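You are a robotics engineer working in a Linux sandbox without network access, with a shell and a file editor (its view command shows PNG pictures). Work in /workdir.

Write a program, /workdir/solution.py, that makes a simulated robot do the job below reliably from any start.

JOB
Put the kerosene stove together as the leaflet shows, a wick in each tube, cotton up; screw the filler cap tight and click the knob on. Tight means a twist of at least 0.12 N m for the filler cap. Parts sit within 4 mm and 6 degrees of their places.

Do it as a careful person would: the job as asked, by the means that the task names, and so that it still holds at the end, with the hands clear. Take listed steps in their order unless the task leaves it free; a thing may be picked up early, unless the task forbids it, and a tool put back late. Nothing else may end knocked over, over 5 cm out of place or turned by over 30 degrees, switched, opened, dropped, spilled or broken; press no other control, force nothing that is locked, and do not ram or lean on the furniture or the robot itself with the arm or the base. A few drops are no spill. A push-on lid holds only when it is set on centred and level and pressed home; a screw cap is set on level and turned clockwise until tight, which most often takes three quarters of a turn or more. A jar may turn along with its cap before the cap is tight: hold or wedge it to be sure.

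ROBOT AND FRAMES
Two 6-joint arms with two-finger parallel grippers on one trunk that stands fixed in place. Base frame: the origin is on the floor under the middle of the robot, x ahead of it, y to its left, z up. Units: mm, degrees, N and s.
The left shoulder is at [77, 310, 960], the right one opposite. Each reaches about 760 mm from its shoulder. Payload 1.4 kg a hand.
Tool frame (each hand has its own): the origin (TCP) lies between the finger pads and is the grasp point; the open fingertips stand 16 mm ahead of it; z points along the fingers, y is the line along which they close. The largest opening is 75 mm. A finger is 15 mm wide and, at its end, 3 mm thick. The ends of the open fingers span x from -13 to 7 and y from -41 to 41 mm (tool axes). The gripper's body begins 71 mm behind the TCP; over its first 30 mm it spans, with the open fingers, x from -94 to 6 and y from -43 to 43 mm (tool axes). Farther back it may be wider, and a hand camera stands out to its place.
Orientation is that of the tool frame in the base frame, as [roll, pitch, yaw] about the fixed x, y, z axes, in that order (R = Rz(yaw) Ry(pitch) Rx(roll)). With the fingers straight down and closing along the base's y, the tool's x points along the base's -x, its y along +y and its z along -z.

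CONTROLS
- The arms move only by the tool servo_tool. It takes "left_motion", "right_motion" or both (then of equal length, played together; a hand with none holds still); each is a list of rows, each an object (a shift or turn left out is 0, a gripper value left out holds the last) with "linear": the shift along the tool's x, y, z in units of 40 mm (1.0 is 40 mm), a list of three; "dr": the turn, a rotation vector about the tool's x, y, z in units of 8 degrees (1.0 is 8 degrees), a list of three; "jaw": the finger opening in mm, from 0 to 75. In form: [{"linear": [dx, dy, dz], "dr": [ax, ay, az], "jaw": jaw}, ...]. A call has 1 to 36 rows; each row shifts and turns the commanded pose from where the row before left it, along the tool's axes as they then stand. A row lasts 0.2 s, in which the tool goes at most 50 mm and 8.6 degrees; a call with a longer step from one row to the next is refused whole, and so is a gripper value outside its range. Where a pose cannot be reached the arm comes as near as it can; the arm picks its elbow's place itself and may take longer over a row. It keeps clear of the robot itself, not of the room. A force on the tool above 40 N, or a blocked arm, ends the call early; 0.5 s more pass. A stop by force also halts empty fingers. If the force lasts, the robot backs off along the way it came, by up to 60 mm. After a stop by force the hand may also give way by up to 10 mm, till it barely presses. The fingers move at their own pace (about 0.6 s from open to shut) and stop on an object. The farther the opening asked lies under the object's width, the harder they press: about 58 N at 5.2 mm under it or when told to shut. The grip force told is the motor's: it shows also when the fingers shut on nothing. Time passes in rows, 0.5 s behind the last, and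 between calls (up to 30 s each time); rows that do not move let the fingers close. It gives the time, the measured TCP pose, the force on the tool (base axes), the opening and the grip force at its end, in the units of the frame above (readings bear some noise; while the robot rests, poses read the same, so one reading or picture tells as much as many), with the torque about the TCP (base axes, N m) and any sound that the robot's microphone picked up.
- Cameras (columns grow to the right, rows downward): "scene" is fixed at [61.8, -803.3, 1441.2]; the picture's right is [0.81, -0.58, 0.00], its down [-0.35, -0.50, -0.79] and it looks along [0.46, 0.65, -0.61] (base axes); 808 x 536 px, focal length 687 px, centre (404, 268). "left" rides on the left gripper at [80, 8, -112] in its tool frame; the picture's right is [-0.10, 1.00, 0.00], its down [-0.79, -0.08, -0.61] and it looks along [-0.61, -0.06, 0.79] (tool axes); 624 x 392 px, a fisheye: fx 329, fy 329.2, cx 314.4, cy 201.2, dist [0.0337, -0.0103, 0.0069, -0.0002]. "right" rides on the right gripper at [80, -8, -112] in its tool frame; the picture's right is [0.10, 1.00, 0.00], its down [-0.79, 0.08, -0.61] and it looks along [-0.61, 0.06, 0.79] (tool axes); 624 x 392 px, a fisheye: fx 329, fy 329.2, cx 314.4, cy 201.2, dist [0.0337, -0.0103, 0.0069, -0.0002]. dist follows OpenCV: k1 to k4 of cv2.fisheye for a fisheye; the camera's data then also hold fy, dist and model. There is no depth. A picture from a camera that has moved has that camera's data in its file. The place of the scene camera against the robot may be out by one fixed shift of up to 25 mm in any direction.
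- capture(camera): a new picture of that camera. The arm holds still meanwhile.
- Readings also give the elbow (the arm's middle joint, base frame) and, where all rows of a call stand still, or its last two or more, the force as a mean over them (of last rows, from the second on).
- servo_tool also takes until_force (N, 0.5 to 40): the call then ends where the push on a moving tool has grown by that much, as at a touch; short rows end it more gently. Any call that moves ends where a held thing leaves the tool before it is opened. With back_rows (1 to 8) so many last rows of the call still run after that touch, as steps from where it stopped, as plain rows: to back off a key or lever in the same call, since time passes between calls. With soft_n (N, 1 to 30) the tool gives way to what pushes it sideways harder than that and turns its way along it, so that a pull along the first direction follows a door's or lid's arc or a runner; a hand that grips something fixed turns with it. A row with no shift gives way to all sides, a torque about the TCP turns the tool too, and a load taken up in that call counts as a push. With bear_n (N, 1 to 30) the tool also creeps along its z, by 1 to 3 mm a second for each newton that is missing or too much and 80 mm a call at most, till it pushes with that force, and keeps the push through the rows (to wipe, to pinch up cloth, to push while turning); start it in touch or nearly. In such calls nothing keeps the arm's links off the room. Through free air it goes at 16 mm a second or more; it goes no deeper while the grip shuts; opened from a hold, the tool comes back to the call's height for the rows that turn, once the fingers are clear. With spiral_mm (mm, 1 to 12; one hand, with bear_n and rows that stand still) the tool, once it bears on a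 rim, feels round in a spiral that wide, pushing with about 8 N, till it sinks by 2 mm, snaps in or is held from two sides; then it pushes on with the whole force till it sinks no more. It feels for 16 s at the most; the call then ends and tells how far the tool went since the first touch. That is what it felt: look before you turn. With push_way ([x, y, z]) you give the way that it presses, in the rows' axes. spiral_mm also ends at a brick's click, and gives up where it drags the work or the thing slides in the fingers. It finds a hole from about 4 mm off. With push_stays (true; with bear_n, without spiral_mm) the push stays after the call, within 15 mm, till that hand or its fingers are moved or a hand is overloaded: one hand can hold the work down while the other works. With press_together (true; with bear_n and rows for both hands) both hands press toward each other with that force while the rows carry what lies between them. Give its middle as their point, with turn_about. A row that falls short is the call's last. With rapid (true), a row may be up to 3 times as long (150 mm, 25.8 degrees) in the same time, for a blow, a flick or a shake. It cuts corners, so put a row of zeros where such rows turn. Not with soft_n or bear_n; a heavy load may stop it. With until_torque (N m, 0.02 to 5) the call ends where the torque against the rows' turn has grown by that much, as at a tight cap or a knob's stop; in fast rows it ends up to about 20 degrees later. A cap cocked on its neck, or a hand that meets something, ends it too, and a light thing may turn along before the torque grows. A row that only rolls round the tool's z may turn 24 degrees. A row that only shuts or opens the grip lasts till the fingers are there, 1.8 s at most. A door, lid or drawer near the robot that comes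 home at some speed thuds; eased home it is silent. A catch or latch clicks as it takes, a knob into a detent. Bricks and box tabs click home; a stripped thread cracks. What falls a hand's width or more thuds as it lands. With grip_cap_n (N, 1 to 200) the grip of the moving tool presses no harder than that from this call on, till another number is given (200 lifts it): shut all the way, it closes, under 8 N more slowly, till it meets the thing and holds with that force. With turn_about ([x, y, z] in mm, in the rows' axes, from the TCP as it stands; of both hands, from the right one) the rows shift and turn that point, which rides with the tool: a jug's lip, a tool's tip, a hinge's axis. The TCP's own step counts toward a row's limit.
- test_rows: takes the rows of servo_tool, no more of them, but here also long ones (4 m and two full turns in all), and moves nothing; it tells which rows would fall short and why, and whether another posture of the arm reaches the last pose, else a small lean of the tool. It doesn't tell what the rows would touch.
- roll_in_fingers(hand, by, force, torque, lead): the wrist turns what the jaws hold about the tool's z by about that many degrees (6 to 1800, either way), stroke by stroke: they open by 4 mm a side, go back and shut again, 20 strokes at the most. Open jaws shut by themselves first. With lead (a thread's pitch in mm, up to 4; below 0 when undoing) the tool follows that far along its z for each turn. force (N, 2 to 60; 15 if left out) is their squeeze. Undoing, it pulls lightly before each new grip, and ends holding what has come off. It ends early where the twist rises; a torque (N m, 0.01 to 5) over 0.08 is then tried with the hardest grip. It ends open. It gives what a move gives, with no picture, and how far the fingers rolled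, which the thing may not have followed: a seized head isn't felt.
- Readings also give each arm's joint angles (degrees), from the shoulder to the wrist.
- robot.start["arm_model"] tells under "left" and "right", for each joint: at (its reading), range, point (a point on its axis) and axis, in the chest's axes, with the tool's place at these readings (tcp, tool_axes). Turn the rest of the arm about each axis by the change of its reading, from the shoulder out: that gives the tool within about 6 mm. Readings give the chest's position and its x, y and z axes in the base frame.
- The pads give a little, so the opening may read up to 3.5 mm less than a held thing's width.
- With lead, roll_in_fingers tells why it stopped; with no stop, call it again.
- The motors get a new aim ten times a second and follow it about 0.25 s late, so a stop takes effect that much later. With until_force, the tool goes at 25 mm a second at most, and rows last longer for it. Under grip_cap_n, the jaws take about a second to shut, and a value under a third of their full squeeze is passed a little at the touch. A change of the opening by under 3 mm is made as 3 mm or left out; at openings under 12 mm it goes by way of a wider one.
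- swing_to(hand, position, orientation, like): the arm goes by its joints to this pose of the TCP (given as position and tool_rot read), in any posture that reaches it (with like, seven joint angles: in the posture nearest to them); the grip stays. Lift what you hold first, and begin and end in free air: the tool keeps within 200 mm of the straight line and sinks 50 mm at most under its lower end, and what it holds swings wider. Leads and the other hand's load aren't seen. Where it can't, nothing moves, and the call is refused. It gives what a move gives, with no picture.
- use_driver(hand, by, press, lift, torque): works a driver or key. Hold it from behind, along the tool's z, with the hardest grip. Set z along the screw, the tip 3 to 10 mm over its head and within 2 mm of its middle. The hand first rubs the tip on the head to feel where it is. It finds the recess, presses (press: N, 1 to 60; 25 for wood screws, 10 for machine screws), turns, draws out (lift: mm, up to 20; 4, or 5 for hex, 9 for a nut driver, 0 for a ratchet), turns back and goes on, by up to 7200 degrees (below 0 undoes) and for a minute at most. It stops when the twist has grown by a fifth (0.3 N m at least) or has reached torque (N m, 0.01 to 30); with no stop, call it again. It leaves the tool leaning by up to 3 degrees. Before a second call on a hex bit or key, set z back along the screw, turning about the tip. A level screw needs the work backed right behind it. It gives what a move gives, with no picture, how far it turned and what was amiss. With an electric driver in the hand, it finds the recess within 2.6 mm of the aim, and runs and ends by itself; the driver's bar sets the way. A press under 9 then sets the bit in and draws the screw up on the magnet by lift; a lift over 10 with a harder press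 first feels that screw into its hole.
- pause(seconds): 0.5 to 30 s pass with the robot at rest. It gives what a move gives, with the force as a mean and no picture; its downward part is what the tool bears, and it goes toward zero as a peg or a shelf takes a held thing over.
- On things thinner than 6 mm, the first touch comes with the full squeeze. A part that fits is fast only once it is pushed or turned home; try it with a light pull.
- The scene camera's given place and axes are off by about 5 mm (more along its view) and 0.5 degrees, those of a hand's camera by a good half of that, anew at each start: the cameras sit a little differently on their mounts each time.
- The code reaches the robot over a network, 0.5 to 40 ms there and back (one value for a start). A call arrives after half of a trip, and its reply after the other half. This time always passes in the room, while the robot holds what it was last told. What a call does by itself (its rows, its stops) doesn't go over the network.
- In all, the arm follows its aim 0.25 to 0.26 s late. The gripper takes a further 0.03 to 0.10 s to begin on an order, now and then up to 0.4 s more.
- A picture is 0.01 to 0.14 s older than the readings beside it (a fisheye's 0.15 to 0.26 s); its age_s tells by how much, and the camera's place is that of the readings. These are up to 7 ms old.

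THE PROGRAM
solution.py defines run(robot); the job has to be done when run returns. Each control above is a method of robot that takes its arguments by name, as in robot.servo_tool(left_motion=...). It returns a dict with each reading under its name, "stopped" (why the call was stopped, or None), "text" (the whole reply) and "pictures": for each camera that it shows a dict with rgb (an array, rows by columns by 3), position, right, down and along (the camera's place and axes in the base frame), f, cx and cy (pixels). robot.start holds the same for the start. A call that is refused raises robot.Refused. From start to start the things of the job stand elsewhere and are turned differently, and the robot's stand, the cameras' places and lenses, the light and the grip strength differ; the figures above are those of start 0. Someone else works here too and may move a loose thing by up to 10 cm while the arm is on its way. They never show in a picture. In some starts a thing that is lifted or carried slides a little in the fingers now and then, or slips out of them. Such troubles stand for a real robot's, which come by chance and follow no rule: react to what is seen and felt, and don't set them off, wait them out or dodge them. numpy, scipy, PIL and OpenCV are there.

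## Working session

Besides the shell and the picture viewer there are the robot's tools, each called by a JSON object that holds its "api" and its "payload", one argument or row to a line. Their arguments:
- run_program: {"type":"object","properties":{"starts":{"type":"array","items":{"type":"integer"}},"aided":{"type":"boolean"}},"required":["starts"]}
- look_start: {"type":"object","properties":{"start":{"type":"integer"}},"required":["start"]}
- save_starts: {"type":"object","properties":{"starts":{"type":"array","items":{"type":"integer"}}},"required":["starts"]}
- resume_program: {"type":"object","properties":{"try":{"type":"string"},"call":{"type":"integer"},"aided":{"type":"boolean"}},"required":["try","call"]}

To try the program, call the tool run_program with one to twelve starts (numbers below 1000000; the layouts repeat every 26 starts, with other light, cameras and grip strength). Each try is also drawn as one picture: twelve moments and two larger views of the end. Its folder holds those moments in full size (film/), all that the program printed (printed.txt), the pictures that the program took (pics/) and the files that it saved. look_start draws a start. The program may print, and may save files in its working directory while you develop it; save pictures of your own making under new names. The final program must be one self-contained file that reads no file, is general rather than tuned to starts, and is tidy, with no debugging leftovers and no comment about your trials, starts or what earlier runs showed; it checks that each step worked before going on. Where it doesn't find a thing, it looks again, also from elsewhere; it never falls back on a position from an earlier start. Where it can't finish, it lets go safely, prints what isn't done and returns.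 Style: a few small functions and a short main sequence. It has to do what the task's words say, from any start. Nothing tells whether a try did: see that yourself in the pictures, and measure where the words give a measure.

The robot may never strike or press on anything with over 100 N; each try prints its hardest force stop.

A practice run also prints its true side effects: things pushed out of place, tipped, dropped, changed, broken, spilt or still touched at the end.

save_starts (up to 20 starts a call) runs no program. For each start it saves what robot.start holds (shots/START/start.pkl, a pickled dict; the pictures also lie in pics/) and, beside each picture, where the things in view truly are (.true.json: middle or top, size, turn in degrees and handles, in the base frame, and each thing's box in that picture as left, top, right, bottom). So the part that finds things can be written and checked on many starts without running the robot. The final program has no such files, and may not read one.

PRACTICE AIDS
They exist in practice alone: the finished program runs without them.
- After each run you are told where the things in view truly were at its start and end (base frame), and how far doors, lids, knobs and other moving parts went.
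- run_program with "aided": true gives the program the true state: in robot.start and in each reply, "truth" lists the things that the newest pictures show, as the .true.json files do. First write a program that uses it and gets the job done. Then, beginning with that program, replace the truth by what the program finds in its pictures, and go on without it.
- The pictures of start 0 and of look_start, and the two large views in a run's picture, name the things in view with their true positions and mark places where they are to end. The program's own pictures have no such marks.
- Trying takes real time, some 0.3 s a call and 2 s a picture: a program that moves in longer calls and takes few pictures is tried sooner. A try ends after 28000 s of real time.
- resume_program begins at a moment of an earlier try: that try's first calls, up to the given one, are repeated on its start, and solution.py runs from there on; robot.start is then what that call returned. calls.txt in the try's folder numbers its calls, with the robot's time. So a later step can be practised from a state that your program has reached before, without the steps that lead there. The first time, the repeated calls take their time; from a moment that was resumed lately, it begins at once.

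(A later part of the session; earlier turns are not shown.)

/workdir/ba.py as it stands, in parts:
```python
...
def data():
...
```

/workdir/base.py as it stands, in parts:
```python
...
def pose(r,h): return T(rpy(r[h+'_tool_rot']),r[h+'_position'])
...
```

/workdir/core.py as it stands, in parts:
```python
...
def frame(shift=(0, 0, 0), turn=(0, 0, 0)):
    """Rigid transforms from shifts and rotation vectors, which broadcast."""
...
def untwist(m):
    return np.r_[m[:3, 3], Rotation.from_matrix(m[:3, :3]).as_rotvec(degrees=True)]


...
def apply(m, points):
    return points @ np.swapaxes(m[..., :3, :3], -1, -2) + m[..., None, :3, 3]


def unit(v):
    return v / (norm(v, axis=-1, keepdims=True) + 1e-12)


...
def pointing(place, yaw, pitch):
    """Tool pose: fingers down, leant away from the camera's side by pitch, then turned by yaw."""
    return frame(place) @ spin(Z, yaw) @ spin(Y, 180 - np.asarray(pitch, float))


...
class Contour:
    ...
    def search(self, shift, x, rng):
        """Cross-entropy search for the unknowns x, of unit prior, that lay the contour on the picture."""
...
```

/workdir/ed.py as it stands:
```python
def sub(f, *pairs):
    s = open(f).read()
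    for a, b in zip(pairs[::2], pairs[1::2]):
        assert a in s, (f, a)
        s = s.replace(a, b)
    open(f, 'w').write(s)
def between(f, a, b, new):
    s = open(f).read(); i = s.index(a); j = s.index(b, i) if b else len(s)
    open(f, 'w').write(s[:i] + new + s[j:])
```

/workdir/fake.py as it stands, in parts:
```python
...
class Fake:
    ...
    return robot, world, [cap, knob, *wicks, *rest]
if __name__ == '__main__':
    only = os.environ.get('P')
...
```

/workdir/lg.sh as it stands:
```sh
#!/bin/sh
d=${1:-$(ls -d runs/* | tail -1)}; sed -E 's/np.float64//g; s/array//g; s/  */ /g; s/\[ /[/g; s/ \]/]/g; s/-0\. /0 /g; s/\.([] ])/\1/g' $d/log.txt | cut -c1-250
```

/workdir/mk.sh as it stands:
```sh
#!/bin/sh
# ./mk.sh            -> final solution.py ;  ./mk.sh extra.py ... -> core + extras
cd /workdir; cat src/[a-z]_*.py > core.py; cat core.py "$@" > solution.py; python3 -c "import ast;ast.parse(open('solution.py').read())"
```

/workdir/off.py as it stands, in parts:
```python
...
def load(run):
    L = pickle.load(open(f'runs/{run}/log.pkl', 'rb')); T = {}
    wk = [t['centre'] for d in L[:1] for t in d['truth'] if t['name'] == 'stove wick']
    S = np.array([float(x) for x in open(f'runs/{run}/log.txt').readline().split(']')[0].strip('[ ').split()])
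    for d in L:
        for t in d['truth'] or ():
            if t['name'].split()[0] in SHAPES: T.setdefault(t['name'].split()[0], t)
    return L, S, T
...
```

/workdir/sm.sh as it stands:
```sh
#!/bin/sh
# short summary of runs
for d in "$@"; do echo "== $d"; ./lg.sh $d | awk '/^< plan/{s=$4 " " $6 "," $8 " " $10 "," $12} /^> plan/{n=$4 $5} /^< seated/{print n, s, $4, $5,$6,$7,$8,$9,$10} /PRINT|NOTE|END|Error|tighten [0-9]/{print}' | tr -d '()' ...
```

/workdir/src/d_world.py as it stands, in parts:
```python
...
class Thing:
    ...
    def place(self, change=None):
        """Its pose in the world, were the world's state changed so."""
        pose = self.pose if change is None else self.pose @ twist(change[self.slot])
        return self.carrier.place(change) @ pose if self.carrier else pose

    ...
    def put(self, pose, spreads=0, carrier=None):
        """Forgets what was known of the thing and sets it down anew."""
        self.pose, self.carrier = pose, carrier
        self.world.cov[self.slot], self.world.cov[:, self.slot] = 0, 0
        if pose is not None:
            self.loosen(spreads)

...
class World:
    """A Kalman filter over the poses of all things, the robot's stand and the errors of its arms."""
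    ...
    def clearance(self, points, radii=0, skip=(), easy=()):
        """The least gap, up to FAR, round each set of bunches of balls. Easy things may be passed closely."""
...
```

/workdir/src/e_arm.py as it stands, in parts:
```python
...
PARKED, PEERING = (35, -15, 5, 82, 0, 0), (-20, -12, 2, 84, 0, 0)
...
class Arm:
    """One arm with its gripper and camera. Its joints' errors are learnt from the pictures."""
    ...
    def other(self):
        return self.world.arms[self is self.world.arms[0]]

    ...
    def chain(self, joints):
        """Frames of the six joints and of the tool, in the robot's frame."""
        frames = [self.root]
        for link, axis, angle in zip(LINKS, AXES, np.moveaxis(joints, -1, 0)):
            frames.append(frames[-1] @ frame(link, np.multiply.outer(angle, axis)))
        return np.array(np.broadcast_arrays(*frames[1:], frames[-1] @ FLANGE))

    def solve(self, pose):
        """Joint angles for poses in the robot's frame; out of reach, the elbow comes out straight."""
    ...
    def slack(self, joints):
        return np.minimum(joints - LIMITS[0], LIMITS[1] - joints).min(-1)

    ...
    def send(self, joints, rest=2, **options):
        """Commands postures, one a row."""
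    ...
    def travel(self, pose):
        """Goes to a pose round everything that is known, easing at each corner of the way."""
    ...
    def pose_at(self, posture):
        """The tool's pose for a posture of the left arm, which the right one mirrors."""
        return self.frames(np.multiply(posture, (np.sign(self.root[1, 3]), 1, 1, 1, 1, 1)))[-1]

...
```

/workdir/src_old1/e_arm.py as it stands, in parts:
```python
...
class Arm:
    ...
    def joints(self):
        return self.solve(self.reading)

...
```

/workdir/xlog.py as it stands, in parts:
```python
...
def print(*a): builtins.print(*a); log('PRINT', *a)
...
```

{"api": "run_program", "payload": {
  "starts": [29,33,34,35,38,39,41,42,48,50,51,27],
  "aided": true
}}

```text
start 29: the program ran to its end; ended at 1946 s after 805 calls; force stops 0; side effects: none; picture: runs/026_start29/film.png
truly, at the start (base frame, mm): stove wick middle [375.0, 305.0, 778.0], turned -90.0 degrees; stove wick middle [375.0, 267.0, 778.0], turned -90.0 degrees; stove wick middle [375.0, 229.0, 778.0], turned -90.0 degrees; stove wick middle [375.0, 191.0, 778.0], turned -90.0 degrees; stove wick middle [375.0, 153.0, 778.0], turned -90.0 degrees; stove wick middle [375.0, 115.0, 778.0], turned -90.0 degrees; stove wick middle [375.0, 77.0, 778.0], turned -90.0 degrees; stove wick middle [375.0, 39.0, 778.0], turned -90.0 degrees; inner burner sleeve middle [539.0, -438.0, 796.0], turned -88.0 degrees; outer burner sleeve middle [397.0, -347.0, 800.0], turned 85.0 degrees; heat shield middle [672.0, -257.0, 807.0], turned -150.0 degrees; flame spreader middle [440.0, -197.0, 766.0], turned -82.0 degrees; pan support middle [567.0, 278.0, 765.0], turned 12.0 degrees; filler cap middle [331.0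, -34.0, 761.0], turned -14.0 degrees; lever knob middle [293.0, -221.0, 754.0], turned -180.0 degrees; cream work board middle [490.0, -30.0, 753.0], turned -90.0 degrees
truly, at the end (base frame, mm): stove wick middle [375.0, 305.0, 778.0], turned -90.0 degrees; stove wick middle [375.0, 267.0, 778.0], turned -90.0 degrees; stove wick middle [375.0, 229.0, 778.0], turned -90.0 degrees; stove wick middle [375.0, 191.0, 778.0], turned -90.0 degrees; stove wick middle [375.0, 157.0, 778.0], turned -79.0 degrees; stove wick middle [383.0, 135.0, 766.0], turned 12.0 degrees; stove wick middle [571.0, -45.0, 853.0], turned -149.0 degrees; stove wick middle [571.0, -14.0, 853.0], turned -133.0 degrees; inner burner sleeve middle [539.0, -438.0, 796.0], turned -88.0 degrees; outer burner sleeve middle [397.0, -347.0, 800.0], turned 85.0 degrees; heat shield middle [673.0, -257.0, 807.0], turned -150.0 degrees; flame spreader middle [443.0, -193.0, 766.0], turned -79.0 degrees; pan support middle [567.0, 278.0, 765.0], turned 12.0 degrees; filler cap middle [445.0, -1.0, 845.0], turned -4.0 degrees; lever knob middle [426.0, -85.0, 832.0], turned -58.0 degrees
the wick 3 does not go in; trying again
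the wick 3 is not where it was; trying again
the wick 3 is not where it was; trying again
the wick 3 is not where it was; trying again
the wick 3 is not where it was; trying again
the wick 3 is not where it was; trying again
the wick 3 is not where it was; trying again
the grip on the wick 3 failed; trying again
gave up on the wick 3. Not done: wick 3, wick 4, wick 5, wick 6, wick 7, wick 8, inner sleeve, flame spreader, outer sleeve, heat shield, pan support

start 33: the program ran to its end; ended at 1956 s after 878 calls; force stops 0; side effects: none; picture: runs/026_start33/film.png
truly, at the start (base frame, mm): stove wick middle [375.0, 305.0, 778.0], turned -90.0 degrees; stove wick middle [375.0, 267.0, 778.0], turned -90.0 degrees; stove wick middle [375.0, 229.0, 778.0], turned -90.0 degrees; stove wick middle [375.0, 191.0, 778.0], turned -90.0 degrees; stove wick middle [375.0, 153.0, 778.0], turned -90.0 degrees; stove wick middle [375.0, 115.0, 778.0], turned -90.0 degrees; stove wick middle [375.0, 77.0, 778.0], turned -90.0 degrees; stove wick middle [375.0, 39.0, 778.0], turned -90.0 degrees; inner burner sleeve middle [333.0, -208.0, 796.0], turned -162.0 degrees; outer burner sleeve middle [547.0, -424.0, 800.0], turned 66.0 degrees; heat shield middle [565.0, -250.0, 808.0], turned -90.0 degrees; flame spreader middle [420.0, -195.0, 766.0], turned -90.0 degrees; pan support middle [522.0, 309.0, 765.0], turned -102.0 degrees; filler cap middle [304.0, 181.0, 749.0], turned -32.0 degrees; lever knob middle [390.0, -389.0, 763.0], turned -23.0 degrees; cream work board middle [490.0, -30.0, 753.0], turned -90.0 degrees
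truly, at the end (base frame, mm): stove wick middle [519.0, -67.0, 853.0], turned 179.0 degrees; stove wick middle [572.0, -15.0, 853.0], turned -130.0 degrees; inner burner sleeve middle [535.0, -29.0, 871.0], turned 178.0 degrees; outer burner sleeve middle [536.0, -30.0, 875.0], turned 123.0 degrees; heat shield middle [534.0, -28.0, 883.0], turned -21.0 degrees; flame spreader middle [536.0, -29.0, 921.0], turned -91.0 degrees; pan support middle [536.0, -30.0, 960.0], turned -90.0 degrees; filler cap middle [445.0, -1.0, 845.0], turned -72.0 degrees; lever knob middle [426.0, -85.0, 832.0], turned 151.0 degrees
the right arm was stopped: out of reach; trying again
the left arm was stopped: out of reach; trying again
the left arm was stopped: out of reach; trying again
the grip on the heat shield failed; trying again
the heat shield is not where it was; trying again

start 34: the program ran to its end; ended at 278 s after 96 calls; force stops 0; side effects: none; picture: runs/026_start34/film.png
truly, at the start (base frame, mm): stove wick middle [325.0, 305.0, 778.0], turned -90.0 degrees; stove wick middle [325.0, 267.0, 778.0], turned -90.0 degrees; stove wick middle [325.0, 229.0, 778.0], turned -90.0 degrees; stove wick middle [325.0, 191.0, 778.0], turned -90.0 degrees; stove wick middle [325.0, 153.0, 778.0], turned -90.0 degrees; stove wick middle [325.0, 115.0, 778.0], turned -90.0 degrees; stove wick middle [325.0, 77.0, 778.0], turned -90.0 degrees; stove wick middle [325.0, 39.0, 778.0], turned -90.0 degrees; inner burner sleeve middle [385.0, -442.0, 796.0], turned 26.0 degrees; outer burner sleeve middle [335.0, -311.0, 800.0], turned 28.0 degrees; heat shield middle [593.0, -283.0, 808.0], turned -169.0 degrees; flame spreader middle [274.0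, -177.0, 766.0], turned 61.0 degrees; pan support middle [507.0, 285.0, 765.0], turned 155.0 degrees; filler cap middle [280.0, 113.0, 761.0], turned 163.0 degrees; lever knob middle [323.0, 2.0, 763.0], turned -49.0 degrees; stove tank middle [483.0, -30.0, 855.0], turned -90.0 degrees
truly, at the end (base frame, mm): stove wick middle [325.0, 305.0, 778.0], turned -90.0 degrees; stove wick middle [325.0, 267.0, 778.0], turned -90.0 degrees; stove wick middle [325.0, 229.0, 778.0], turned -90.0 degrees; stove wick middle [325.0, 191.0, 778.0], turned -90.0 degrees; stove wick middle [325.0, 153.0, 778.0], turned -90.0 degrees; stove wick middle [325.0, 115.0, 778.0], turned -90.0 degrees; stove wick middle [325.0, 77.0, 778.0], turned -90.0 degrees; stove wick middle [325.0, 39.0, 778.0], turned -90.0 degrees; inner burner sleeve middle [385.0, -442.0, 796.0], turned 26.0 degrees; outer burner sleeve middle [335.0, -311.0, 800.0], turned 28.0 degrees; heat shield middle [593.0, -283.0, 808.0], turned -169.0 degrees; flame spreader middle [274.0, -177.0, 766.0], turned 61.0 degrees; pan support middle [507.0, 285.0, 765.0], turned 155.0 degrees; filler cap middle [280.0, 113.0, 761.0], turned 163.0 degrees; lever knob middle [323.0, 2.0, 763.0], turned -49.0 degrees
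not found: inner sleeve. Not done: filler cap, knob, wick 1, wick 2, wick 3, wick 4, wick 5, wick 6, wick 7, wick 8, inner sleeve, flame spreader, outer sleeve, heat shield, pan support

start 35: the program ran to its end; ended at 28 s after 14 calls; force stops 0; side effects: none; picture: runs/026_start35/film.png
truly, at the start (base frame, mm): stove wick middle [375.0, 205.0, 778.0], turned -90.0 degrees; stove wick middle [375.0, 167.0, 778.0], turned -90.0 degrees; stove wick middle [375.0, 129.0, 778.0], turned -90.0 degrees; stove wick middle [375.0, 91.0, 778.0], turned -90.0 degrees; stove wick middle [375.0, 53.0, 778.0], turned -90.0 degrees; stove wick middle [375.0, 15.0, 778.0], turned -90.0 degrees; stove wick middle [375.0, -23.0, 778.0], turned -90.0 degrees; stove wick middle [375.0, -61.0, 778.0], turned -90.0 degrees; inner burner sleeve middle [556.0, -617.0, 770.0], turned -175.0 degrees; outer burner sleeve middle [397.0, -483.0, 800.0], turned 162.0 degrees; heat shield middle [573.0, -367.0, 808.0], turned 25.0 degrees; flame spreader middle [420.0, -295.0, 766.0], turned -90.0 degrees; pan support middle [553.0, 164.0, 765.0], turned -117.0 degrees; filler cap middle [325.0, -105.0, 761.0], turned 123.0 degrees; lever knob middle [302.0, 64.0, 751.0], turned -175.0 degrees; chai holder middle [430.0, 690.0, 749.0], turned -90.0 degrees
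truly, at the end (base frame, mm): stove wick middle [375.0, 205.0, 778.0], turned -90.0 degrees; stove wick middle [375.0, 167.0, 778.0], turned -90.0 degrees; stove wick middle [375.0, 129.0, 778.0], turned -90.0 degrees; stove wick middle [375.0, 91.0, 778.0], turned -90.0 degrees; stove wick middle [375.0, 53.0, 778.0], turned -90.0 degrees; stove wick middle [375.0, 15.0, 778.0], turned -90.0 degrees; stove wick middle [375.0, -23.0, 778.0], turned -90.0 degrees; stove wick middle [375.0, -61.0, 778.0], turned -90.0 degrees; inner burner sleeve middle [556.0, -617.0, 770.0], turned -175.0 degrees; outer burner sleeve middle [397.0, -483.0, 800.0], turned 162.0 degrees; heat shield middle [573.0, -367.0, 808.0], turned 25.0 degrees; flame spreader middle [420.0, -295.0, 766.0], turned -90.0 degrees; pan support middle [553.0, 164.0, 765.0], turned -117.0 degrees; filler cap middle [325.0, -105.0, 761.0], turned 123.0 degrees; lever knob middle [302.0, 64.0, 751.0], turned -175.0 degrees
not found: stove. Not done: filler cap, knob, wick 1, wick 2, wick 3, wick 4, wick 5, wick 6, wick 7, wick 8, inner sleeve, flame spreader, outer sleeve, heat shield, pan support

start 38: the program ran to its end; ended at 528 s after 161 calls; force stops 0; side effects: none; picture: runs/026_start38/film.png
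truly, at the start (base frame, mm): stove wick middle [275.0, 355.0, 778.0], turned -90.0 degrees; stove wick middle [275.0, 317.0, 778.0], turned -90.0 degrees; stove wick middle [275.0, 279.0, 778.0], turned -90.0 degrees; stove wick middle [275.0, 241.0, 778.0], turned -90.0 degrees; stove wick middle [275.0, 203.0, 778.0], turned -90.0 degrees; stove wick middle [275.0, 165.0, 778.0], turned -90.0 degrees; stove wick middle [275.0, 127.0, 778.0], turned -90.0 degrees; stove wick middle [275.0, 89.0, 778.0], turned -90.0 degrees; inner burner sleeve middle [322.0, -363.0, 796.0], turned -33.0 degrees; outer burner sleeve middle [250.0, -223.0, 800.0], turned -30.0 degrees; heat shield middle [435.0, -203.0, 808.0], turned 93.0 degrees; flame spreader middle [224.0, 32.0, 766.0], turned -88.0 degrees; pan support middle [422.0, 369.0, 765.0], turned -168.0 degrees; filler cap middle [205.0, 114.0, 755.0], turned 96.0 degrees; lever knob middle [237.0, -102.0, 763.0], turned -68.0 degrees; stove tank middle [433.0, 20.0, 855.0], turned -90.0 degrees
truly, at the end (base frame, mm): stove wick middle [275.0, 355.0, 778.0], turned -90.0 degrees; stove wick middle [275.0, 317.0, 778.0], turned -90.0 degrees; stove wick middle [275.0, 279.0, 778.0], turned -90.0 degrees; stove wick middle [275.0, 241.0, 778.0], turned -90.0 degrees; stove wick middle [275.0, 203.0, 778.0], turned -90.0 degrees; stove wick middle [275.0, 165.0, 778.0], turned -90.0 degrees; stove wick middle [275.0, 127.0, 778.0], turned -90.0 degrees; stove wick middle [275.0, 89.0, 778.0], turned -90.0 degrees; inner burner sleeve middle [322.0, -363.0, 796.0], turned -33.0 degrees; outer burner sleeve middle [250.0, -223.0, 800.0], turned -30.0 degrees; heat shield middle [435.0, -203.0, 808.0], turned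 93.0 degrees; flame spreader middle [224.0, 32.0, 766.0], turned -88.0 degrees; pan support middle [422.0, 369.0, 765.0], turned -168.0 degrees; filler cap middle [205.0, 114.0, 755.0], turned 96.0 degrees; lever knob middle [237.0, -102.0, 763.0], turned -68.0 degrees
the filler cap is not where it was; trying again
the filler cap is not where it was; trying again
the filler cap is not where it was; trying again
the filler cap is not where it was; trying again
the filler cap is not where it was; trying again
the filler cap is not where it was; trying again
the filler cap is not where it was; trying again
the filler cap is not where it was; trying again
gave up on the filler cap. Not done: filler cap, knob, wick 1, wick 2, wick 3, wick 4, wick 5, wick 6, wick 7, wick 8, inner sleeve, flame spreader, outer sleeve, heat shield, pan support

start 39: the program ran to its end; ended at 1859 s after 852 calls; force stops 0; side effects: none; picture: runs/026_start39/film.png
truly, at the start (base frame, mm): stove wick middle [325.0, 305.0, 778.0], turned -90.0 degrees; stove wick middle [325.0, 267.0, 778.0], turned -90.0 degrees; stove wick middle [325.0, 229.0, 778.0], turned -90.0 degrees; stove wick middle [325.0, 191.0, 778.0], turned -90.0 degrees; stove wick middle [325.0, 153.0, 778.0], turned -90.0 degrees; stove wick middle [325.0, 115.0, 778.0], turned -90.0 degrees; stove wick middle [325.0, 77.0, 778.0], turned -90.0 degrees; stove wick middle [325.0, 39.0, 778.0], turned -90.0 degrees; inner burner sleeve middle [523.0, -437.0, 796.0], turned -38.0 degrees; outer burner sleeve middle [355.0, -315.0, 800.0], turned -90.0 degrees; heat shield middle [548.0, -258.0, 808.0], turned 83.0 degrees; flame spreader middle [301.0, -195.0, 766.0], turned -163.0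 degrees; pan support middle [509.0, 241.0, 765.0], turned -178.0 degrees; filler cap middle [259.0, -7.0, 755.0], turned 31.0 degrees; lever knob middle [397.0, -449.0, 763.0], turned 63.0 degrees; stove tank middle [483.0, -30.0, 855.0], turned -90.0 degrees
truly, at the end (base frame, mm): stove wick middle [470.0, -67.0, 853.0], turned -71.0 degrees; stove wick middle [522.0, -14.0, 853.0], turned -140.0 degrees; inner burner sleeve middle [486.0, -30.0, 871.0], turned 12.0 degrees; outer burner sleeve middle [485.0, -30.0, 875.0], turned -10.0 degrees; heat shield middle [485.0, -29.0, 883.0], turned 124.0 degrees; flame spreader middle [487.0, -30.0, 921.0], turned -133.0 degrees; pan support middle [486.0, -30.0, 960.0], turned 150.0 degrees; filler cap middle [396.0, -1.0, 845.0], turned -83.0 degrees; lever knob middle [376.0, -85.0, 832.0], turned -104.0 degrees
the knob does not go in; trying again
the knob does not go in; trying again
the knob is not where it was; trying again

start 41: the program ran to its end; ended at 1503 s after 683 calls; force stops 0; side effects: none; picture: runs/026_start41/film.png
truly, at the start (base frame, mm): stove wick middle [325.0, 205.0, 778.0], turned -90.0 degrees; stove wick middle [325.0, 167.0, 778.0], turned -90.0 degrees; stove wick middle [325.0, 129.0, 778.0], turned -90.0 degrees; stove wick middle [325.0, 91.0, 778.0], turned -90.0 degrees; stove wick middle [325.0, 53.0, 778.0], turned -90.0 degrees; stove wick middle [325.0, 15.0, 778.0], turned -90.0 degrees; stove wick middle [325.0, -23.0, 778.0], turned -90.0 degrees; stove wick middle [325.0, -61.0, 778.0], turned -90.0 degrees; inner burner sleeve middle [428.0, -540.0, 796.0], turned 99.0 degrees; outer burner sleeve middle [377.0, -365.0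, 800.0], turned -94.0 degrees; heat shield middle [515.0, -350.0, 808.0], turned -90.0 degrees; flame spreader middle [302.0, -225.0, 766.0], turned 10.0 degrees; pan support middle [541.0, 196.0, 765.0], turned 89.0 degrees; filler cap middle [399.0, 33.0, 761.0], turned -161.0 degrees; lever knob middle [246.0, -322.0, 751.0], turned 121.0 degrees; stove tank middle [483.0, -130.0, 855.0], turned -90.0 degrees
truly, at the end (base frame, mm): stove wick middle [521.0, -114.0, 853.0], turned -141.0 degrees; inner burner sleeve middle [486.0, -129.0, 871.0], turned 149.0 degrees; outer burner sleeve middle [485.0, -128.0, 875.0], turned -24.0 degrees; heat shield middle [484.0, -129.0, 883.0], turned -40.0 degrees; flame spreader middle [487.0, -130.0, 921.0], turned -11.0 degrees; pan support middle [485.0, -130.0, 960.0], turned 30.0 degrees; filler cap middle [396.0, -100.0, 845.0], turned 138.0 degrees; lever knob middle [376.0, -185.0, 832.0], turned -152.0 degrees; chai holder middle [380.0, 690.0, 749.0], turned -90.0 degrees

start 42: the program ran to its end; ended at 1542 s after 695 calls; force stops 0; side effects: none; picture: runs/026_start42/film.png
truly, at the start (base frame, mm): stove wick middle [325.0, 305.0, 778.0], turned -90.0 degrees; stove wick middle [325.0, 267.0, 778.0], turned -90.0 degrees; stove wick middle [325.0, 229.0, 778.0], turned -90.0 degrees; stove wick middle [325.0, 191.0, 778.0], turned -90.0 degrees; stove wick middle [325.0, 153.0, 778.0], turned -90.0 degrees; stove wick middle [325.0, 115.0, 778.0], turned -90.0 degrees; stove wick middle [325.0, 77.0, 778.0], turned -90.0 degrees; stove wick middle [325.0, 39.0, 778.0], turned -90.0 degrees; inner burner sleeve middle [485.0, -446.0, 796.0], turned -155.0 degrees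; outer burner sleeve middle [323.0, -320.0, 800.0], turned 72.0 degrees; heat shield middle [621.0, -280.0, 807.0], turned -143.0 degrees; flame spreader middle [370.0, -195.0, 766.0], turned -90.0 degrees; pan support middle [492.0, 250.0, 765.0], turned -93.0 degrees; filler cap middle [257.0, 118.0, 755.0], turned -155.0 degrees; lever knob middle [320.0, -16.0, 763.0], turned 44.0 degrees; stove tank middle [483.0, -30.0, 855.0], turned -90.0 degrees
truly, at the end (base frame, mm): stove wick middle [469.0, -66.0, 853.0], turned -60.0 degrees; stove wick middle [501.0, 7.0, 853.0], turned -32.0 degrees; inner burner sleeve middle [486.0, -28.0, 871.0], turned -105.0 degrees; outer burner sleeve middle [486.0, -28.0, 875.0], turned 141.0 degrees; heat shield middle [486.0, -29.0, 883.0], turned -122.0 degrees; flame spreader middle [487.0, -28.0, 921.0], turned -90.0 degrees; pan support middle [486.0, -30.0, 960.0], turned -90.0 degrees; filler cap middle [396.0, 0.0, 845.0], turned 82.0 degrees; lever knob middle [376.0, -84.0, 832.0], turned -134.0 degrees
the outer sleeve is not where it was; trying again

start 48: the program ran to its end; ended at 1666 s after 753 calls; force stops 0; side effects: none; picture: runs/026_start48/film.png
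truly, at the start (base frame, mm): stove wick middle [425.0, 255.0, 778.0], turned -90.0 degrees; stove wick middle [425.0, 217.0, 778.0], turned -90.0 degrees; stove wick middle [425.0, 179.0, 778.0], turned -90.0 degrees; stove wick middle [425.0, 141.0, 778.0], turned -90.0 degrees; stove wick middle [425.0, 103.0, 778.0], turned -90.0 degrees; stove wick middle [425.0, 65.0, 778.0], turned -90.0 degrees; stove wick middle [425.0, 27.0, 778.0], turned -90.0 degrees; stove wick middle [425.0, -11.0, 778.0], turned -90.0 degrees; inner burner sleeve middle [593.0, -573.0, 769.0], turned -173.0 degrees; outer burner sleeve middle [455.0, -365.0, 800.0], turned -90.0 degrees; heat shield middle [665.0, -315.0, 808.0], turned 139.0 degrees; flame spreader middle [470.0, -245.0, 766.0], turned -90.0 degrees; pan support middle [552.0, 250.0, 765.0], turned -178.0 degrees; filler cap middle [414.0, -135.0, 761.0], turned -179.0 degrees; lever knob middle [351.0, -347.0, 751.0], turned 33.0 degrees; cream work board middle [540.0, -80.0, 753.0], turned -90.0 degrees
truly, at the end (base frame, mm): inner burner sleeve middle [585.0, -79.0, 871.0], turned 105.0 degrees; outer burner sleeve middle [586.0, -80.0, 875.0], turned 1.0 degrees; heat shield middle [585.0, -80.0, 883.0], turned 168.0 degrees; flame spreader middle [586.0, -79.0, 921.0], turned -40.0 degrees; pan support middle [585.0, -80.0, 960.0], turned 150.0 degrees; filler cap middle [495.0, -52.0, 845.0], turned 141.0 degrees; lever knob middle [476.0, -136.0, 832.0], turned -89.0 degrees

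start 50: the program ran to its end; ended at 562 s after 205 calls; force stops 0; side effects: none; picture: runs/026_start50/film.png
truly, at the start (base frame, mm): stove wick middle [325.0, 255.0, 778.0], turned -90.0 degrees; stove wick middle [325.0, 217.0, 778.0], turned -90.0 degrees; stove wick middle [325.0, 179.0, 778.0], turned -90.0 degrees; stove wick middle [325.0, 141.0, 778.0], turned -90.0 degrees; stove wick middle [325.0, 103.0, 778.0], turned -90.0 degrees; stove wick middle [325.0, 65.0, 778.0], turned -90.0 degrees; stove wick middle [325.0, 27.0, 778.0], turned -90.0 degrees; stove wick middle [325.0, -11.0, 778.0], turned -90.0 degrees; inner burner sleeve middle [514.0, -565.0, 769.0], turned 6.0 degrees; outer burner sleeve middle [388.0, -462.0, 800.0], turned 18.0 degrees; heat shield middle [584.0, -330.0, 808.0], turned -79.0 degrees; flame spreader middle [307.0, -149.0, 766.0], turned 171.0 degrees; pan support middle [450.0, 236.0, 765.0], turned 91.0 degrees; filler cap middle [258.0, 7.0, 755.0], turned 114.0 degrees; lever knob middle [246.0, -74.0, 754.0], turned 176.0 degrees; stove tank middle [483.0, -80.0, 855.0], turned -90.0 degrees
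truly, at the end (base frame, mm): stove wick middle [325.0, 255.0, 778.0], turned -90.0 degrees; stove wick middle [325.0, 217.0, 778.0], turned -90.0 degrees; stove wick middle [325.0, 179.0, 778.0], turned -90.0 degrees; stove wick middle [325.0, 141.0, 778.0], turned -90.0 degrees; stove wick middle [325.0, 103.0, 778.0], turned -90.0 degrees; stove wick middle [325.0, 65.0, 778.0], turned -90.0 degrees; stove wick middle [325.0, 27.0, 778.0], turned -90.0 degrees; stove wick middle [325.0, -11.0, 778.0], turned -90.0 degrees; inner burner sleeve middle [514.0, -565.0, 769.0], turned 6.0 degrees; outer burner sleeve middle [388.0, -462.0, 800.0], turned 18.0 degrees; heat shield middle [584.0, -330.0, 808.0], turned -79.0 degrees; flame spreader middle [307.0, -149.0, 766.0], turned 171.0 degrees; pan support middle [450.0, 236.0, 765.0], turned 91.0 degrees; filler cap middle [299.0, -17.0, 761.0], turned 123.0 degrees; lever knob middle [246.0, -74.0, 754.0], turned 176.0 degrees
the left arm was stopped: out of reach; trying again
the right arm was stopped: out of reach; trying again
the left arm was stopped: out of reach; trying again
the left arm was stopped: out of reach; trying again
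the left arm was stopped: out of reach; trying again
the left arm was stopped: out of reach; trying again
the right arm was stopped: out of reach; trying again
the right arm was stopped: stopped in row 10 (right hand): the held thing left the tool; the commanded pose is now the measured one; trying again
gave up on the filler cap. Not done: filler cap, knob, wick 1, wick 2, wick 3, wick 4, wick 5, wick 6, wick 7, wick 8, inner sleeve, flame spreader, outer sleeve, heat shield, pan support

start 51: the program ran to its end; ended at 2442 s after 1075 calls; force stops 0; side effects: stove inner is still touched; picture: runs/026_start51/film.png
truly, at the start (base frame, mm): stove wick middle [275.0, 205.0, 778.0], turned -90.0 degrees; stove wick middle [275.0, 167.0, 778.0], turned -90.0 degrees; stove wick middle [275.0, 129.0, 778.0], turned -90.0 degrees; stove wick middle [275.0, 91.0, 778.0], turned -90.0 degrees; stove wick middle [275.0, 53.0, 778.0], turned -90.0 degrees; stove wick middle [275.0, 15.0, 778.0], turned -90.0 degrees; stove wick middle [275.0, -23.0, 778.0], turned -90.0 degrees; stove wick middle [275.0, -61.0, 778.0], turned -90.0 degrees; inner burner sleeve middle [433.0, -611.0, 769.0], turned 1.0 degrees; outer burner sleeve middle [282.0, -483.0, 800.0], turned -27.0 degrees; heat shield middle [484.0, -402.0, 808.0], turned 15.0 degrees; flame spreader middle [320.0, -295.0, 766.0], turned -90.0 degrees; pan support middle [424.0, 107.0, 765.0], turned 1.0 degrees; filler cap middle [233.0, 48.0, 761.0], turned 169.0 degrees; lever knob middle [245.0, -103.0, 763.0], turned 86.0 degrees; stove tank middle [433.0, -130.0, 855.0], turned -90.0 degrees
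truly, at the end (base frame, mm): stove wick middle [385.0, -145.0, 853.0], turned -103.0 degrees; stove wick middle [383.0, -114.0, 853.0], turned -164.0 degrees; stove wick middle [407.0, -166.0, 853.0], turned -159.0 degrees; stove wick middle [405.0, -93.0, 853.0], turned 161.0 degrees; stove wick middle [438.0, -165.0, 853.0], turned -160.0 degrees; stove wick middle [435.0, -91.0, 853.0], turned -148.0 degrees; stove wick middle [458.0, -143.0, 853.0], turned -166.0 degrees; stove wick middle [457.0, -113.0, 853.0], turned -167.0 degrees; inner burner sleeve middle [354.0, -106.0, 903.0], turned -152.0 degrees; outer burner sleeve middle [282.0, -483.0, 800.0], turned -27.0 degrees; heat shield middle [484.0, -402.0, 808.0], turned 15.0 degrees; flame spreader middle [320.0, -295.0, 766.0], turned -90.0 degrees; pan support middle [424.0, 107.0, 765.0], turned 1.0 degrees; filler cap middle [331.0, -102.0, 845.0], turned 50.0 degrees; lever knob middle [314.0, -186.0, 832.0], turned -102.0 degrees; stove tank middle [419.0, -128.0, 855.0], turned -89.0 degrees
the inner sleeve does not go in; trying again
the inner sleeve does not go in; trying again
the inner sleeve does not go in; trying again
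the right arm was stopped: out of reach; trying again
the right arm was stopped: out of reach; trying again
the right arm was stopped: out of reach; trying again
the right arm was stopped: out of reach; trying again
the right arm was stopped: out of reach; trying again
gave up on the inner sleeve. Not done: inner sleeve, flame spreader, outer sleeve, heat shield, pan support
the right arm was stopped: out of reach; the hands may not be clear

start 27: the program ran to its end; ended at 1610 s after 733 calls; force stops 0; side effects: none; picture: runs/026_start27/film.png
truly, at the start (base frame, mm): stove wick middle [325.0, 355.0, 778.0], turned -90.0 degrees; stove wick middle [325.0, 317.0, 778.0], turned -90.0 degrees; stove wick middle [325.0, 279.0, 778.0], turned -90.0 degrees; stove wick middle [325.0, 241.0, 778.0], turned -90.0 degrees; stove wick middle [325.0, 203.0, 778.0], turned -90.0 degrees; stove wick middle [325.0, 165.0, 778.0], turned -90.0 degrees; stove wick middle [325.0, 127.0, 778.0], turned -90.0 degrees; stove wick middle [325.0, 89.0, 778.0], turned -90.0 degrees; inner burner sleeve middle [470.0, -387.0, 796.0], turned -61.0 degrees; outer burner sleeve middle [302.0, -267.0, 800.0], turned 145.0 degrees; heat shield middle [519.0, -216.0, 808.0], turned 8.0 degrees; flame spreader middle [273.0, -78.0, 766.0], turned 5.0 degrees; pan support middle [470.0, 357.0, 765.0], turned -4.0 degrees; filler cap middle [297.0, 50.0, 761.0], turned 55.0 degrees; lever knob middle [272.0, 163.0, 763.0], turned -6.0 degrees; stove tank middle [483.0, 20.0, 855.0], turned -90.0 degrees
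truly, at the end (base frame, mm): stove wick middle [469.0, -17.0, 853.0], turned -70.0 degrees; inner burner sleeve middle [487.0, 20.0, 871.0], turned -10.0 degrees; outer burner sleeve middle [486.0, 19.0, 875.0], turned 163.0 degrees; heat shield middle [485.0, 20.0, 883.0], turned 80.0 degrees; flame spreader middle [488.0, 19.0, 921.0], turned 54.0 degrees; pan support middle [485.0, 19.0, 960.0], turned -90.0 degrees; filler cap middle [395.0, 48.0, 845.0], turned 94.0 degrees; lever knob middle [376.0, -36.0, 832.0], turned 163.0 degrees
the grip on the heat shield failed; trying again
```

```bash
cd /workdir
for s in 50 33 51; do echo == $s; ./lg.sh runs/026_start$s | grep -B1 "NOTE.*short" | cut -c1-330 | head -8; done; grep -h "short by" runs/026_start50/log.txt | head -2 | cut -c1-700
```

```text
== 50
> insert c44 filler cap right
 NOTE call 46 None ['left hand out of reach, approached as far as the arm can: row 28 (row 28: the arm would meet the other arm; short by 4.0 mm and 1.0 degrees)']
--
 p24 c67 r filler cap 0.53 0.58 d [-0.1 -0.1 -0.3 0.3 -0.4 0.1] at [-226.6 86.1 4.5] true[-0.4 -0.1 -1.5] t35/36
 NOTE call 68 None ["right hand out of reach, approached as far as the arm can: row 2 (row 2: the arm would meet the robot's body; short by 6.0 mm and 0.0 degrees)"]
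--
> insert c83 filler cap right
 NOTE call 85 None ['left hand out of reach, approached as far as the arm can: row 25 (row 25: the arm would meet the other arm; short by 5.0 mm and 1.0 degrees)']
== 33
 p56 c200 r knob 0.49 0.65 d [-3 0.1 1.3 -0.3 8.2 -0] at [-109.8 -59.8 113.4] true[-0.9 0.6 0.6] t5/8
 NOTE call 202 None ['right hand out of reach, approached as far as the arm can: row 1 (row 1: the arm would meet the other arm; short by 7.0 mm and 1.0 degrees)']
--
> insert c234 knob right
 NOTE call 237 None ['left hand out of reach, approached as far as the arm can: row 26 (row 26: the arm would meet the other arm; short by 7.0 mm and 2.0 degrees)']
--
> insert c263 knob right
 NOTE call 266 None ['left hand out of reach, approached as far as the arm can: row 25 (row 25: the arm would meet the other arm; short by 6.0 mm and 1.0 degrees)']
== 51
> set_down c1064 inner sleeve right
 NOTE call 1065 None ["right hand out of reach, approached as far as the arm can: row 15 (row 15: the arm would meet the robot's body; short by 8.0 mm and 3.0 degrees)"]
--
> set_down c1066 inner sleeve right
 NOTE call 1067 None ["right hand out of reach, approached as far as the arm can: row 1 (row 1: the arm would meet the robot's body; short by 12.0 mm and 3.0 degrees)"]
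--
> set_down c1068 inner sleeve right
 NOTE call 1069 None ["right hand out of reach, approached as far as the arm can: row 1 (row 1: the arm would meet the robot's body; short by 11.0 mm and 3.0 degrees)"]
   NOTE call 46 None ['left hand out of reach, approached as far as the arm can: row 28 (row 28: the arm would meet the other arm; short by 4.0 mm and 1.0 degrees)']
   NOTE call 68 None ["right hand out of reach, approached as far as the arm can: row 2 (row 2: the arm would meet the robot's body; short by 6.0 mm and 0.0 degrees)"]
```

```bash
cd /workdir && cat > x10.py <<'E'
import pickle, re
def run(robot):
    world = World(); world.stand.put(frame()); world.arms = L, R = [Arm(robot, world, s) for s in ('left', 'right')]
    rng = np.random.default_rng(1); data = []; shown = 0
    def probe(a, poses, kind):
        nonlocal shown
        q = a.solve(poses)
        if a.slack(q).min() < 3: return False
        lead = a.chain(np.linspace(a.joints, q[0], 6)[1:-1])[-1]
        ps = [a.order, *lead, *poses]; steps = [untwist(inv(p) @ n) for p, n in zip(ps, ps[1:])]
        try: r = robot.test_rows(**{a.side + '_motion': [{'linear': (s[:3] / 40).tolist(), 'dr': (s[3:] / 8).tolist()} for s in steps]})
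        except robot.Refused as e: return False
        data.append((kind, a.side, q, a.other().joints.copy(), r['text']))
        if shown < 2 and 'meet' in r['text']: shown += 1; print(r['text'][:500])
        return True
    for a in (L, R): a.travel(a.pose_at(PARKED))
    n = 0
    while n < 260:
        a = (L, R)[n % 2]; p = rng.uniform((330, -450, 745), (380, 450, 900)); d = np.array([-6.5, rng.uniform(-2, 2), 0])
        n += probe(a, pointing(p + np.arange(30)[:, None] * d, rng.uniform(-170, 170), rng.uniform(-55, 65)), 'body')
    for yaw, lean in ((30, 30), (90, 50), (-80, -40), (130, -30), (-20, 10)):
        R.travel(pointing((400, -60, 1080), yaw, lean)); R.send([], rest=3); n = 0
        for _ in range(3000):
            t = apply(R.place(), rng.uniform((-90, -40, -330), (90, 40, 10))[None])[0]; d = unit(rng.normal((0, 1, .3), .6))
            T = pointing((0, 0, 0), rng.uniform(-150, 30), rng.uniform(-15, 60)); o = apply(T, rng.uniform((-90, -40, -250), (90, 40, 10))[None])[0]
            n += probe(L, frame(t - o + (280 - 8 * np.arange(30))[:, None] * d) @ T, 'arm')
            if n >= 70: break
    pickle.dump((data, L.root, R.root, L.camera.pose, R.camera.pose), open('probe.pkl', 'wb')); print(len(data))
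E
./mk.sh x10.py
```

```text
(no output)
```

{"api": "run_program", "payload": {
  "starts": [0],
  "aided": true
}}

```text
start 0: the program crashed; ended at 35 s after 480 calls; force stops 0; side effects: none; picture: runs/027_start0/film.png
truly, at the start (base frame, mm): stove wick middle [425.0, 205.0, 778.0], turned -90.0 degrees; stove wick middle [425.0, 167.0, 778.0], turned -90.0 degrees; stove wick middle [425.0, 129.0, 778.0], turned -90.0 degrees; stove wick middle [425.0, 91.0, 778.0], turned -90.0 degrees; stove wick middle [425.0, 53.0, 778.0], turned -90.0 degrees; stove wick middle [425.0, 15.0, 778.0], turned -90.0 degrees; stove wick middle [425.0, -23.0, 778.0], turned -90.0 degrees; stove wick middle [425.0, -61.0, 778.0], turned -90.0 degrees; inner burner sleeve middle [598.0, -541.0, 796.0], turned 82.0 degrees; outer burner sleeve middle [393.0, -440.0, 800.0], turned -47.0 degrees; heat shield middle [697.0, -401.0, 808.0], turned 84.0 degrees; flame spreader middle [393.0, -289.0, 766.0], turned -89.0 degrees; pan support middle [590.0, 125.0, 765.0], turned -90.0 degrees; filler cap middle [377.0, -50.0, 761.0], turned -49.0 degrees; lever knob middle [408.0, -106.0, 763.0], turned 103.0 degrees; cream work board middle [540.0, -130.0, 753.0], turned -90.0 degrees
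truly, at the end (base frame, mm): stove wick middle [425.0, 205.0, 778.0], turned -90.0 degrees; stove wick middle [425.0, 167.0, 778.0], turned -90.0 degrees; stove wick middle [425.0, 129.0, 778.0], turned -90.0 degrees; stove wick middle [425.0, 91.0, 778.0], turned -90.0 degrees; stove wick middle [425.0, 53.0, 778.0], turned -90.0 degrees; stove wick middle [425.0, 15.0, 778.0], turned -90.0 degrees; stove wick middle [425.0, -23.0, 778.0], turned -90.0 degrees; stove wick middle [425.0, -61.0, 778.0], turned -90.0 degrees; inner burner sleeve middle [598.0, -541.0, 796.0], turned 82.0 degrees; outer burner sleeve middle [393.0, -440.0, 800.0], turned -47.0 degrees; heat shield middle [697.0, -401.0, 808.0], turned 84.0 degrees; flame spreader middle [393.0, -289.0, 766.0], turned -89.0 degrees; pan support middle [590.0, 125.0, 765.0], turned -90.0 degrees; filler cap middle [377.0, -50.0, 761.0], turned -49.0 degrees; lever knob middle [408.0, -106.0, 763.0], turned 103.0 degrees; stove tank middle [583.0, -130.0, 855.0], turned -90.0 degrees
left hand would fall short: row 26, 27, 28, 29, 30, 31, 32, 33, 34 (row 26: the arm would meet the robot's body; short by 3.0 mm and 0.0 degrees; no clear posture reaches the last pose from here)
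right hand would fall short: row 30, 31, 32, 33, 34 (row 30: the arm would meet the robot's body; short by 10.0 mm and 0.0 degrees; no clear posture reaches the last pose from here)
Traceback (most recent call last):
  File "solution.py", line 1349, in run
    R.travel(pointing((400, -60, 1080), yaw, lean)); R.send([], rest=3); n = 0
    ~~~~~~~~^^^^^^^^^^^^^^^^^^^^^^^^^^^^^^^^^^^^^^^
  File "solution.py", line 701, in travel
    self.glide(np.array(joints))
    ~~~~~~~~~~^^^^^^^^^^^^^^^^^^
  File "solution.py", line 706, in glide
    self.send(joints + self.bend(joints, push) + self.sag + FRICTION * way, **options)
    ~~~~~~~~~^^^^^^^^^^^^^^^^^^^^^^^^^^^^^^^^^^^^^^^^^^^^^^^^^^^^^^^^^^^^^^^^^^^^^^^^^
  File "solution.py", line 648, in send
    raise Trouble(f'the {self.side} arm was stopped: {self.reply["stopped"] or "out of reach"}')
<run_path>.Trouble: the right arm was stopped: out of reach
```

```bash
cd /workdir && python3 - <<'E'
from ed import *
sub('x10.py', "        R.travel(pointing((400, -60, 1080), yaw, lean)); R.send([], rest=3); n = 0\n", "        T = pointing((380, -90, 1060), yaw, lean)\n        if R.slack(R.solve(T)) < 4: continue\n        R.travel(T); R.send([], rest=3); n = 0\n",
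 "(130, -30), (-20, 10))", "(120, -10), (-20, 10), (60, 60), (-40, 50))", "if shown < 2", "if shown < 0")
E
./mk.sh x10.py
```

```text
(no output)
```

{"api": "run_program", "payload": {
  "starts": [0],
  "aided": true
}}

```text
start 0: the program ran to its end; ended at 41 s after 552 calls; force stops 0; side effects: none; picture: runs/028_start0/film.png
truly, at the start (base frame, mm): stove wick middle [425.0, 205.0, 778.0], turned -90.0 degrees; stove wick middle [425.0, 167.0, 778.0], turned -90.0 degrees; stove wick middle [425.0, 129.0, 778.0], turned -90.0 degrees; stove wick middle [425.0, 91.0, 778.0], turned -90.0 degrees; stove wick middle [425.0, 53.0, 778.0], turned -90.0 degrees; stove wick middle [425.0, 15.0, 778.0], turned -90.0 degrees; stove wick middle [425.0, -23.0, 778.0], turned -90.0 degrees; stove wick middle [425.0, -61.0, 778.0], turned -90.0 degrees; inner burner sleeve middle [598.0, -541.0, 796.0], turned 82.0 degrees; outer burner sleeve middle [393.0, -440.0, 800.0], turned -47.0 degrees; heat shield middle [697.0, -401.0, 808.0], turned 84.0 degrees; flame spreader middle [393.0, -289.0, 766.0], turned -89.0 degrees; pan support middle [590.0, 125.0, 765.0], turned -90.0 degrees; filler cap middle [377.0, -50.0, 761.0], turned -49.0 degrees; lever knob middle [408.0, -106.0, 763.0], turned 103.0 degrees; cream work board middle [540.0, -130.0, 753.0], turned -90.0 degrees
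truly, at the end (base frame, mm): stove wick middle [425.0, 205.0, 778.0], turned -90.0 degrees; stove wick middle [425.0, 167.0, 778.0], turned -90.0 degrees; stove wick middle [425.0, 129.0, 778.0], turned -90.0 degrees; stove wick middle [425.0, 91.0, 778.0], turned -90.0 degrees; stove wick middle [425.0, 53.0, 778.0], turned -90.0 degrees; stove wick middle [425.0, 15.0, 778.0], turned -90.0 degrees; stove wick middle [425.0, -23.0, 778.0], turned -90.0 degrees; stove wick middle [425.0, -61.0, 778.0], turned -90.0 degrees; inner burner sleeve middle [598.0, -541.0, 796.0], turned 82.0 degrees; outer burner sleeve middle [393.0, -440.0, 800.0], turned -47.0 degrees; heat shield middle [697.0, -401.0, 808.0], turned 84.0 degrees; flame spreader middle [393.0, -289.0, 766.0], turned -89.0 degrees; pan support middle [590.0, 125.0, 765.0], turned -90.0 degrees; filler cap middle [377.0, -50.0, 761.0], turned -49.0 degrees; lever knob middle [408.0, -106.0, 763.0], turned 103.0 degrees; stove tank middle [583.0, -130.0, 855.0], turned -90.0 degrees
540
```

```bash
cd /workdir && export OMP_NUM_THREADS=1 && cat > t27.py <<'E'
from fake import *
import re
data = pickle.load(open('runs/028_start0/probe.pkl', 'rb'))[0]
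robot = Fake(0); world = World(); world.stand.put(frame()); world.arms = L, R = [Arm(robot, world, s) for s in ('left', 'right')]
for t in (world.board, world.table, world.leaflet): t.pose = None
def setq(a, q):
    T = a.chain(np.array(q, float))[-1]; robot.pose[a.side] = T; a.order = T; a.jaw = 75; a.send([], rest=1)
B = {'body': [], 'other': []}; from collections import Counter; C = Counter()
for kind, side, q, qo, text in data:
    a = L if side == 'left' else R; m = re.search(r'\(row (\d+): ([^;]*); short by ([\d.]+)', text)
    C[kind, m and m[2]] += 1
    if not m or 'meet' not in m[2] or int(m[1]) < 7: continue
    k = int(m[1]) - 5; step = norm(a.chain(q[1])[-1][:3, 3] - a.chain(q[0])[-1][:3, 3]); qb = q[k] + (q[k - 1] - q[k]) * min(1, float(m[3]) / step)
    w = 'body' if 'body' in m[2] else 'other' if 'other' in m[2] else None
    if w: B[w].append((a, qb, qo))
def gaps():
    G = {}
    for w, rows in B.items():
        G[w] = []
        for a, qb, qo in rows:
            setq(a.other(), qo); G[w].append(a.clearance(qb[None], 75, None, a.other().body if w == 'body' else [world.stand])[0])
        G[w] = np.array(G[w]); print(w, len(rows), np.percentile(G[w], [0, 5, 25, 50, 75, 90, 95, 100]))
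    return G
if __name__ == '__main__': print(C); gaps()
E
python3 t27.py
```

```text
Counter({('body', "the arm would meet the robot's body"): 227, ('arm', 'the arm would meet the other arm'): 198, ('arm', None): 68, ('body', None): 33, ('arm', "the arm would meet the robot's body"): 14})
body 228 [-52.6 -22.2  -6.1   0.6   2.4   4.3   5.4   9.3]
other 192 [-29.5 -22.4 -15.5  -9.   -3.    1.6   5.2  12.2]
```

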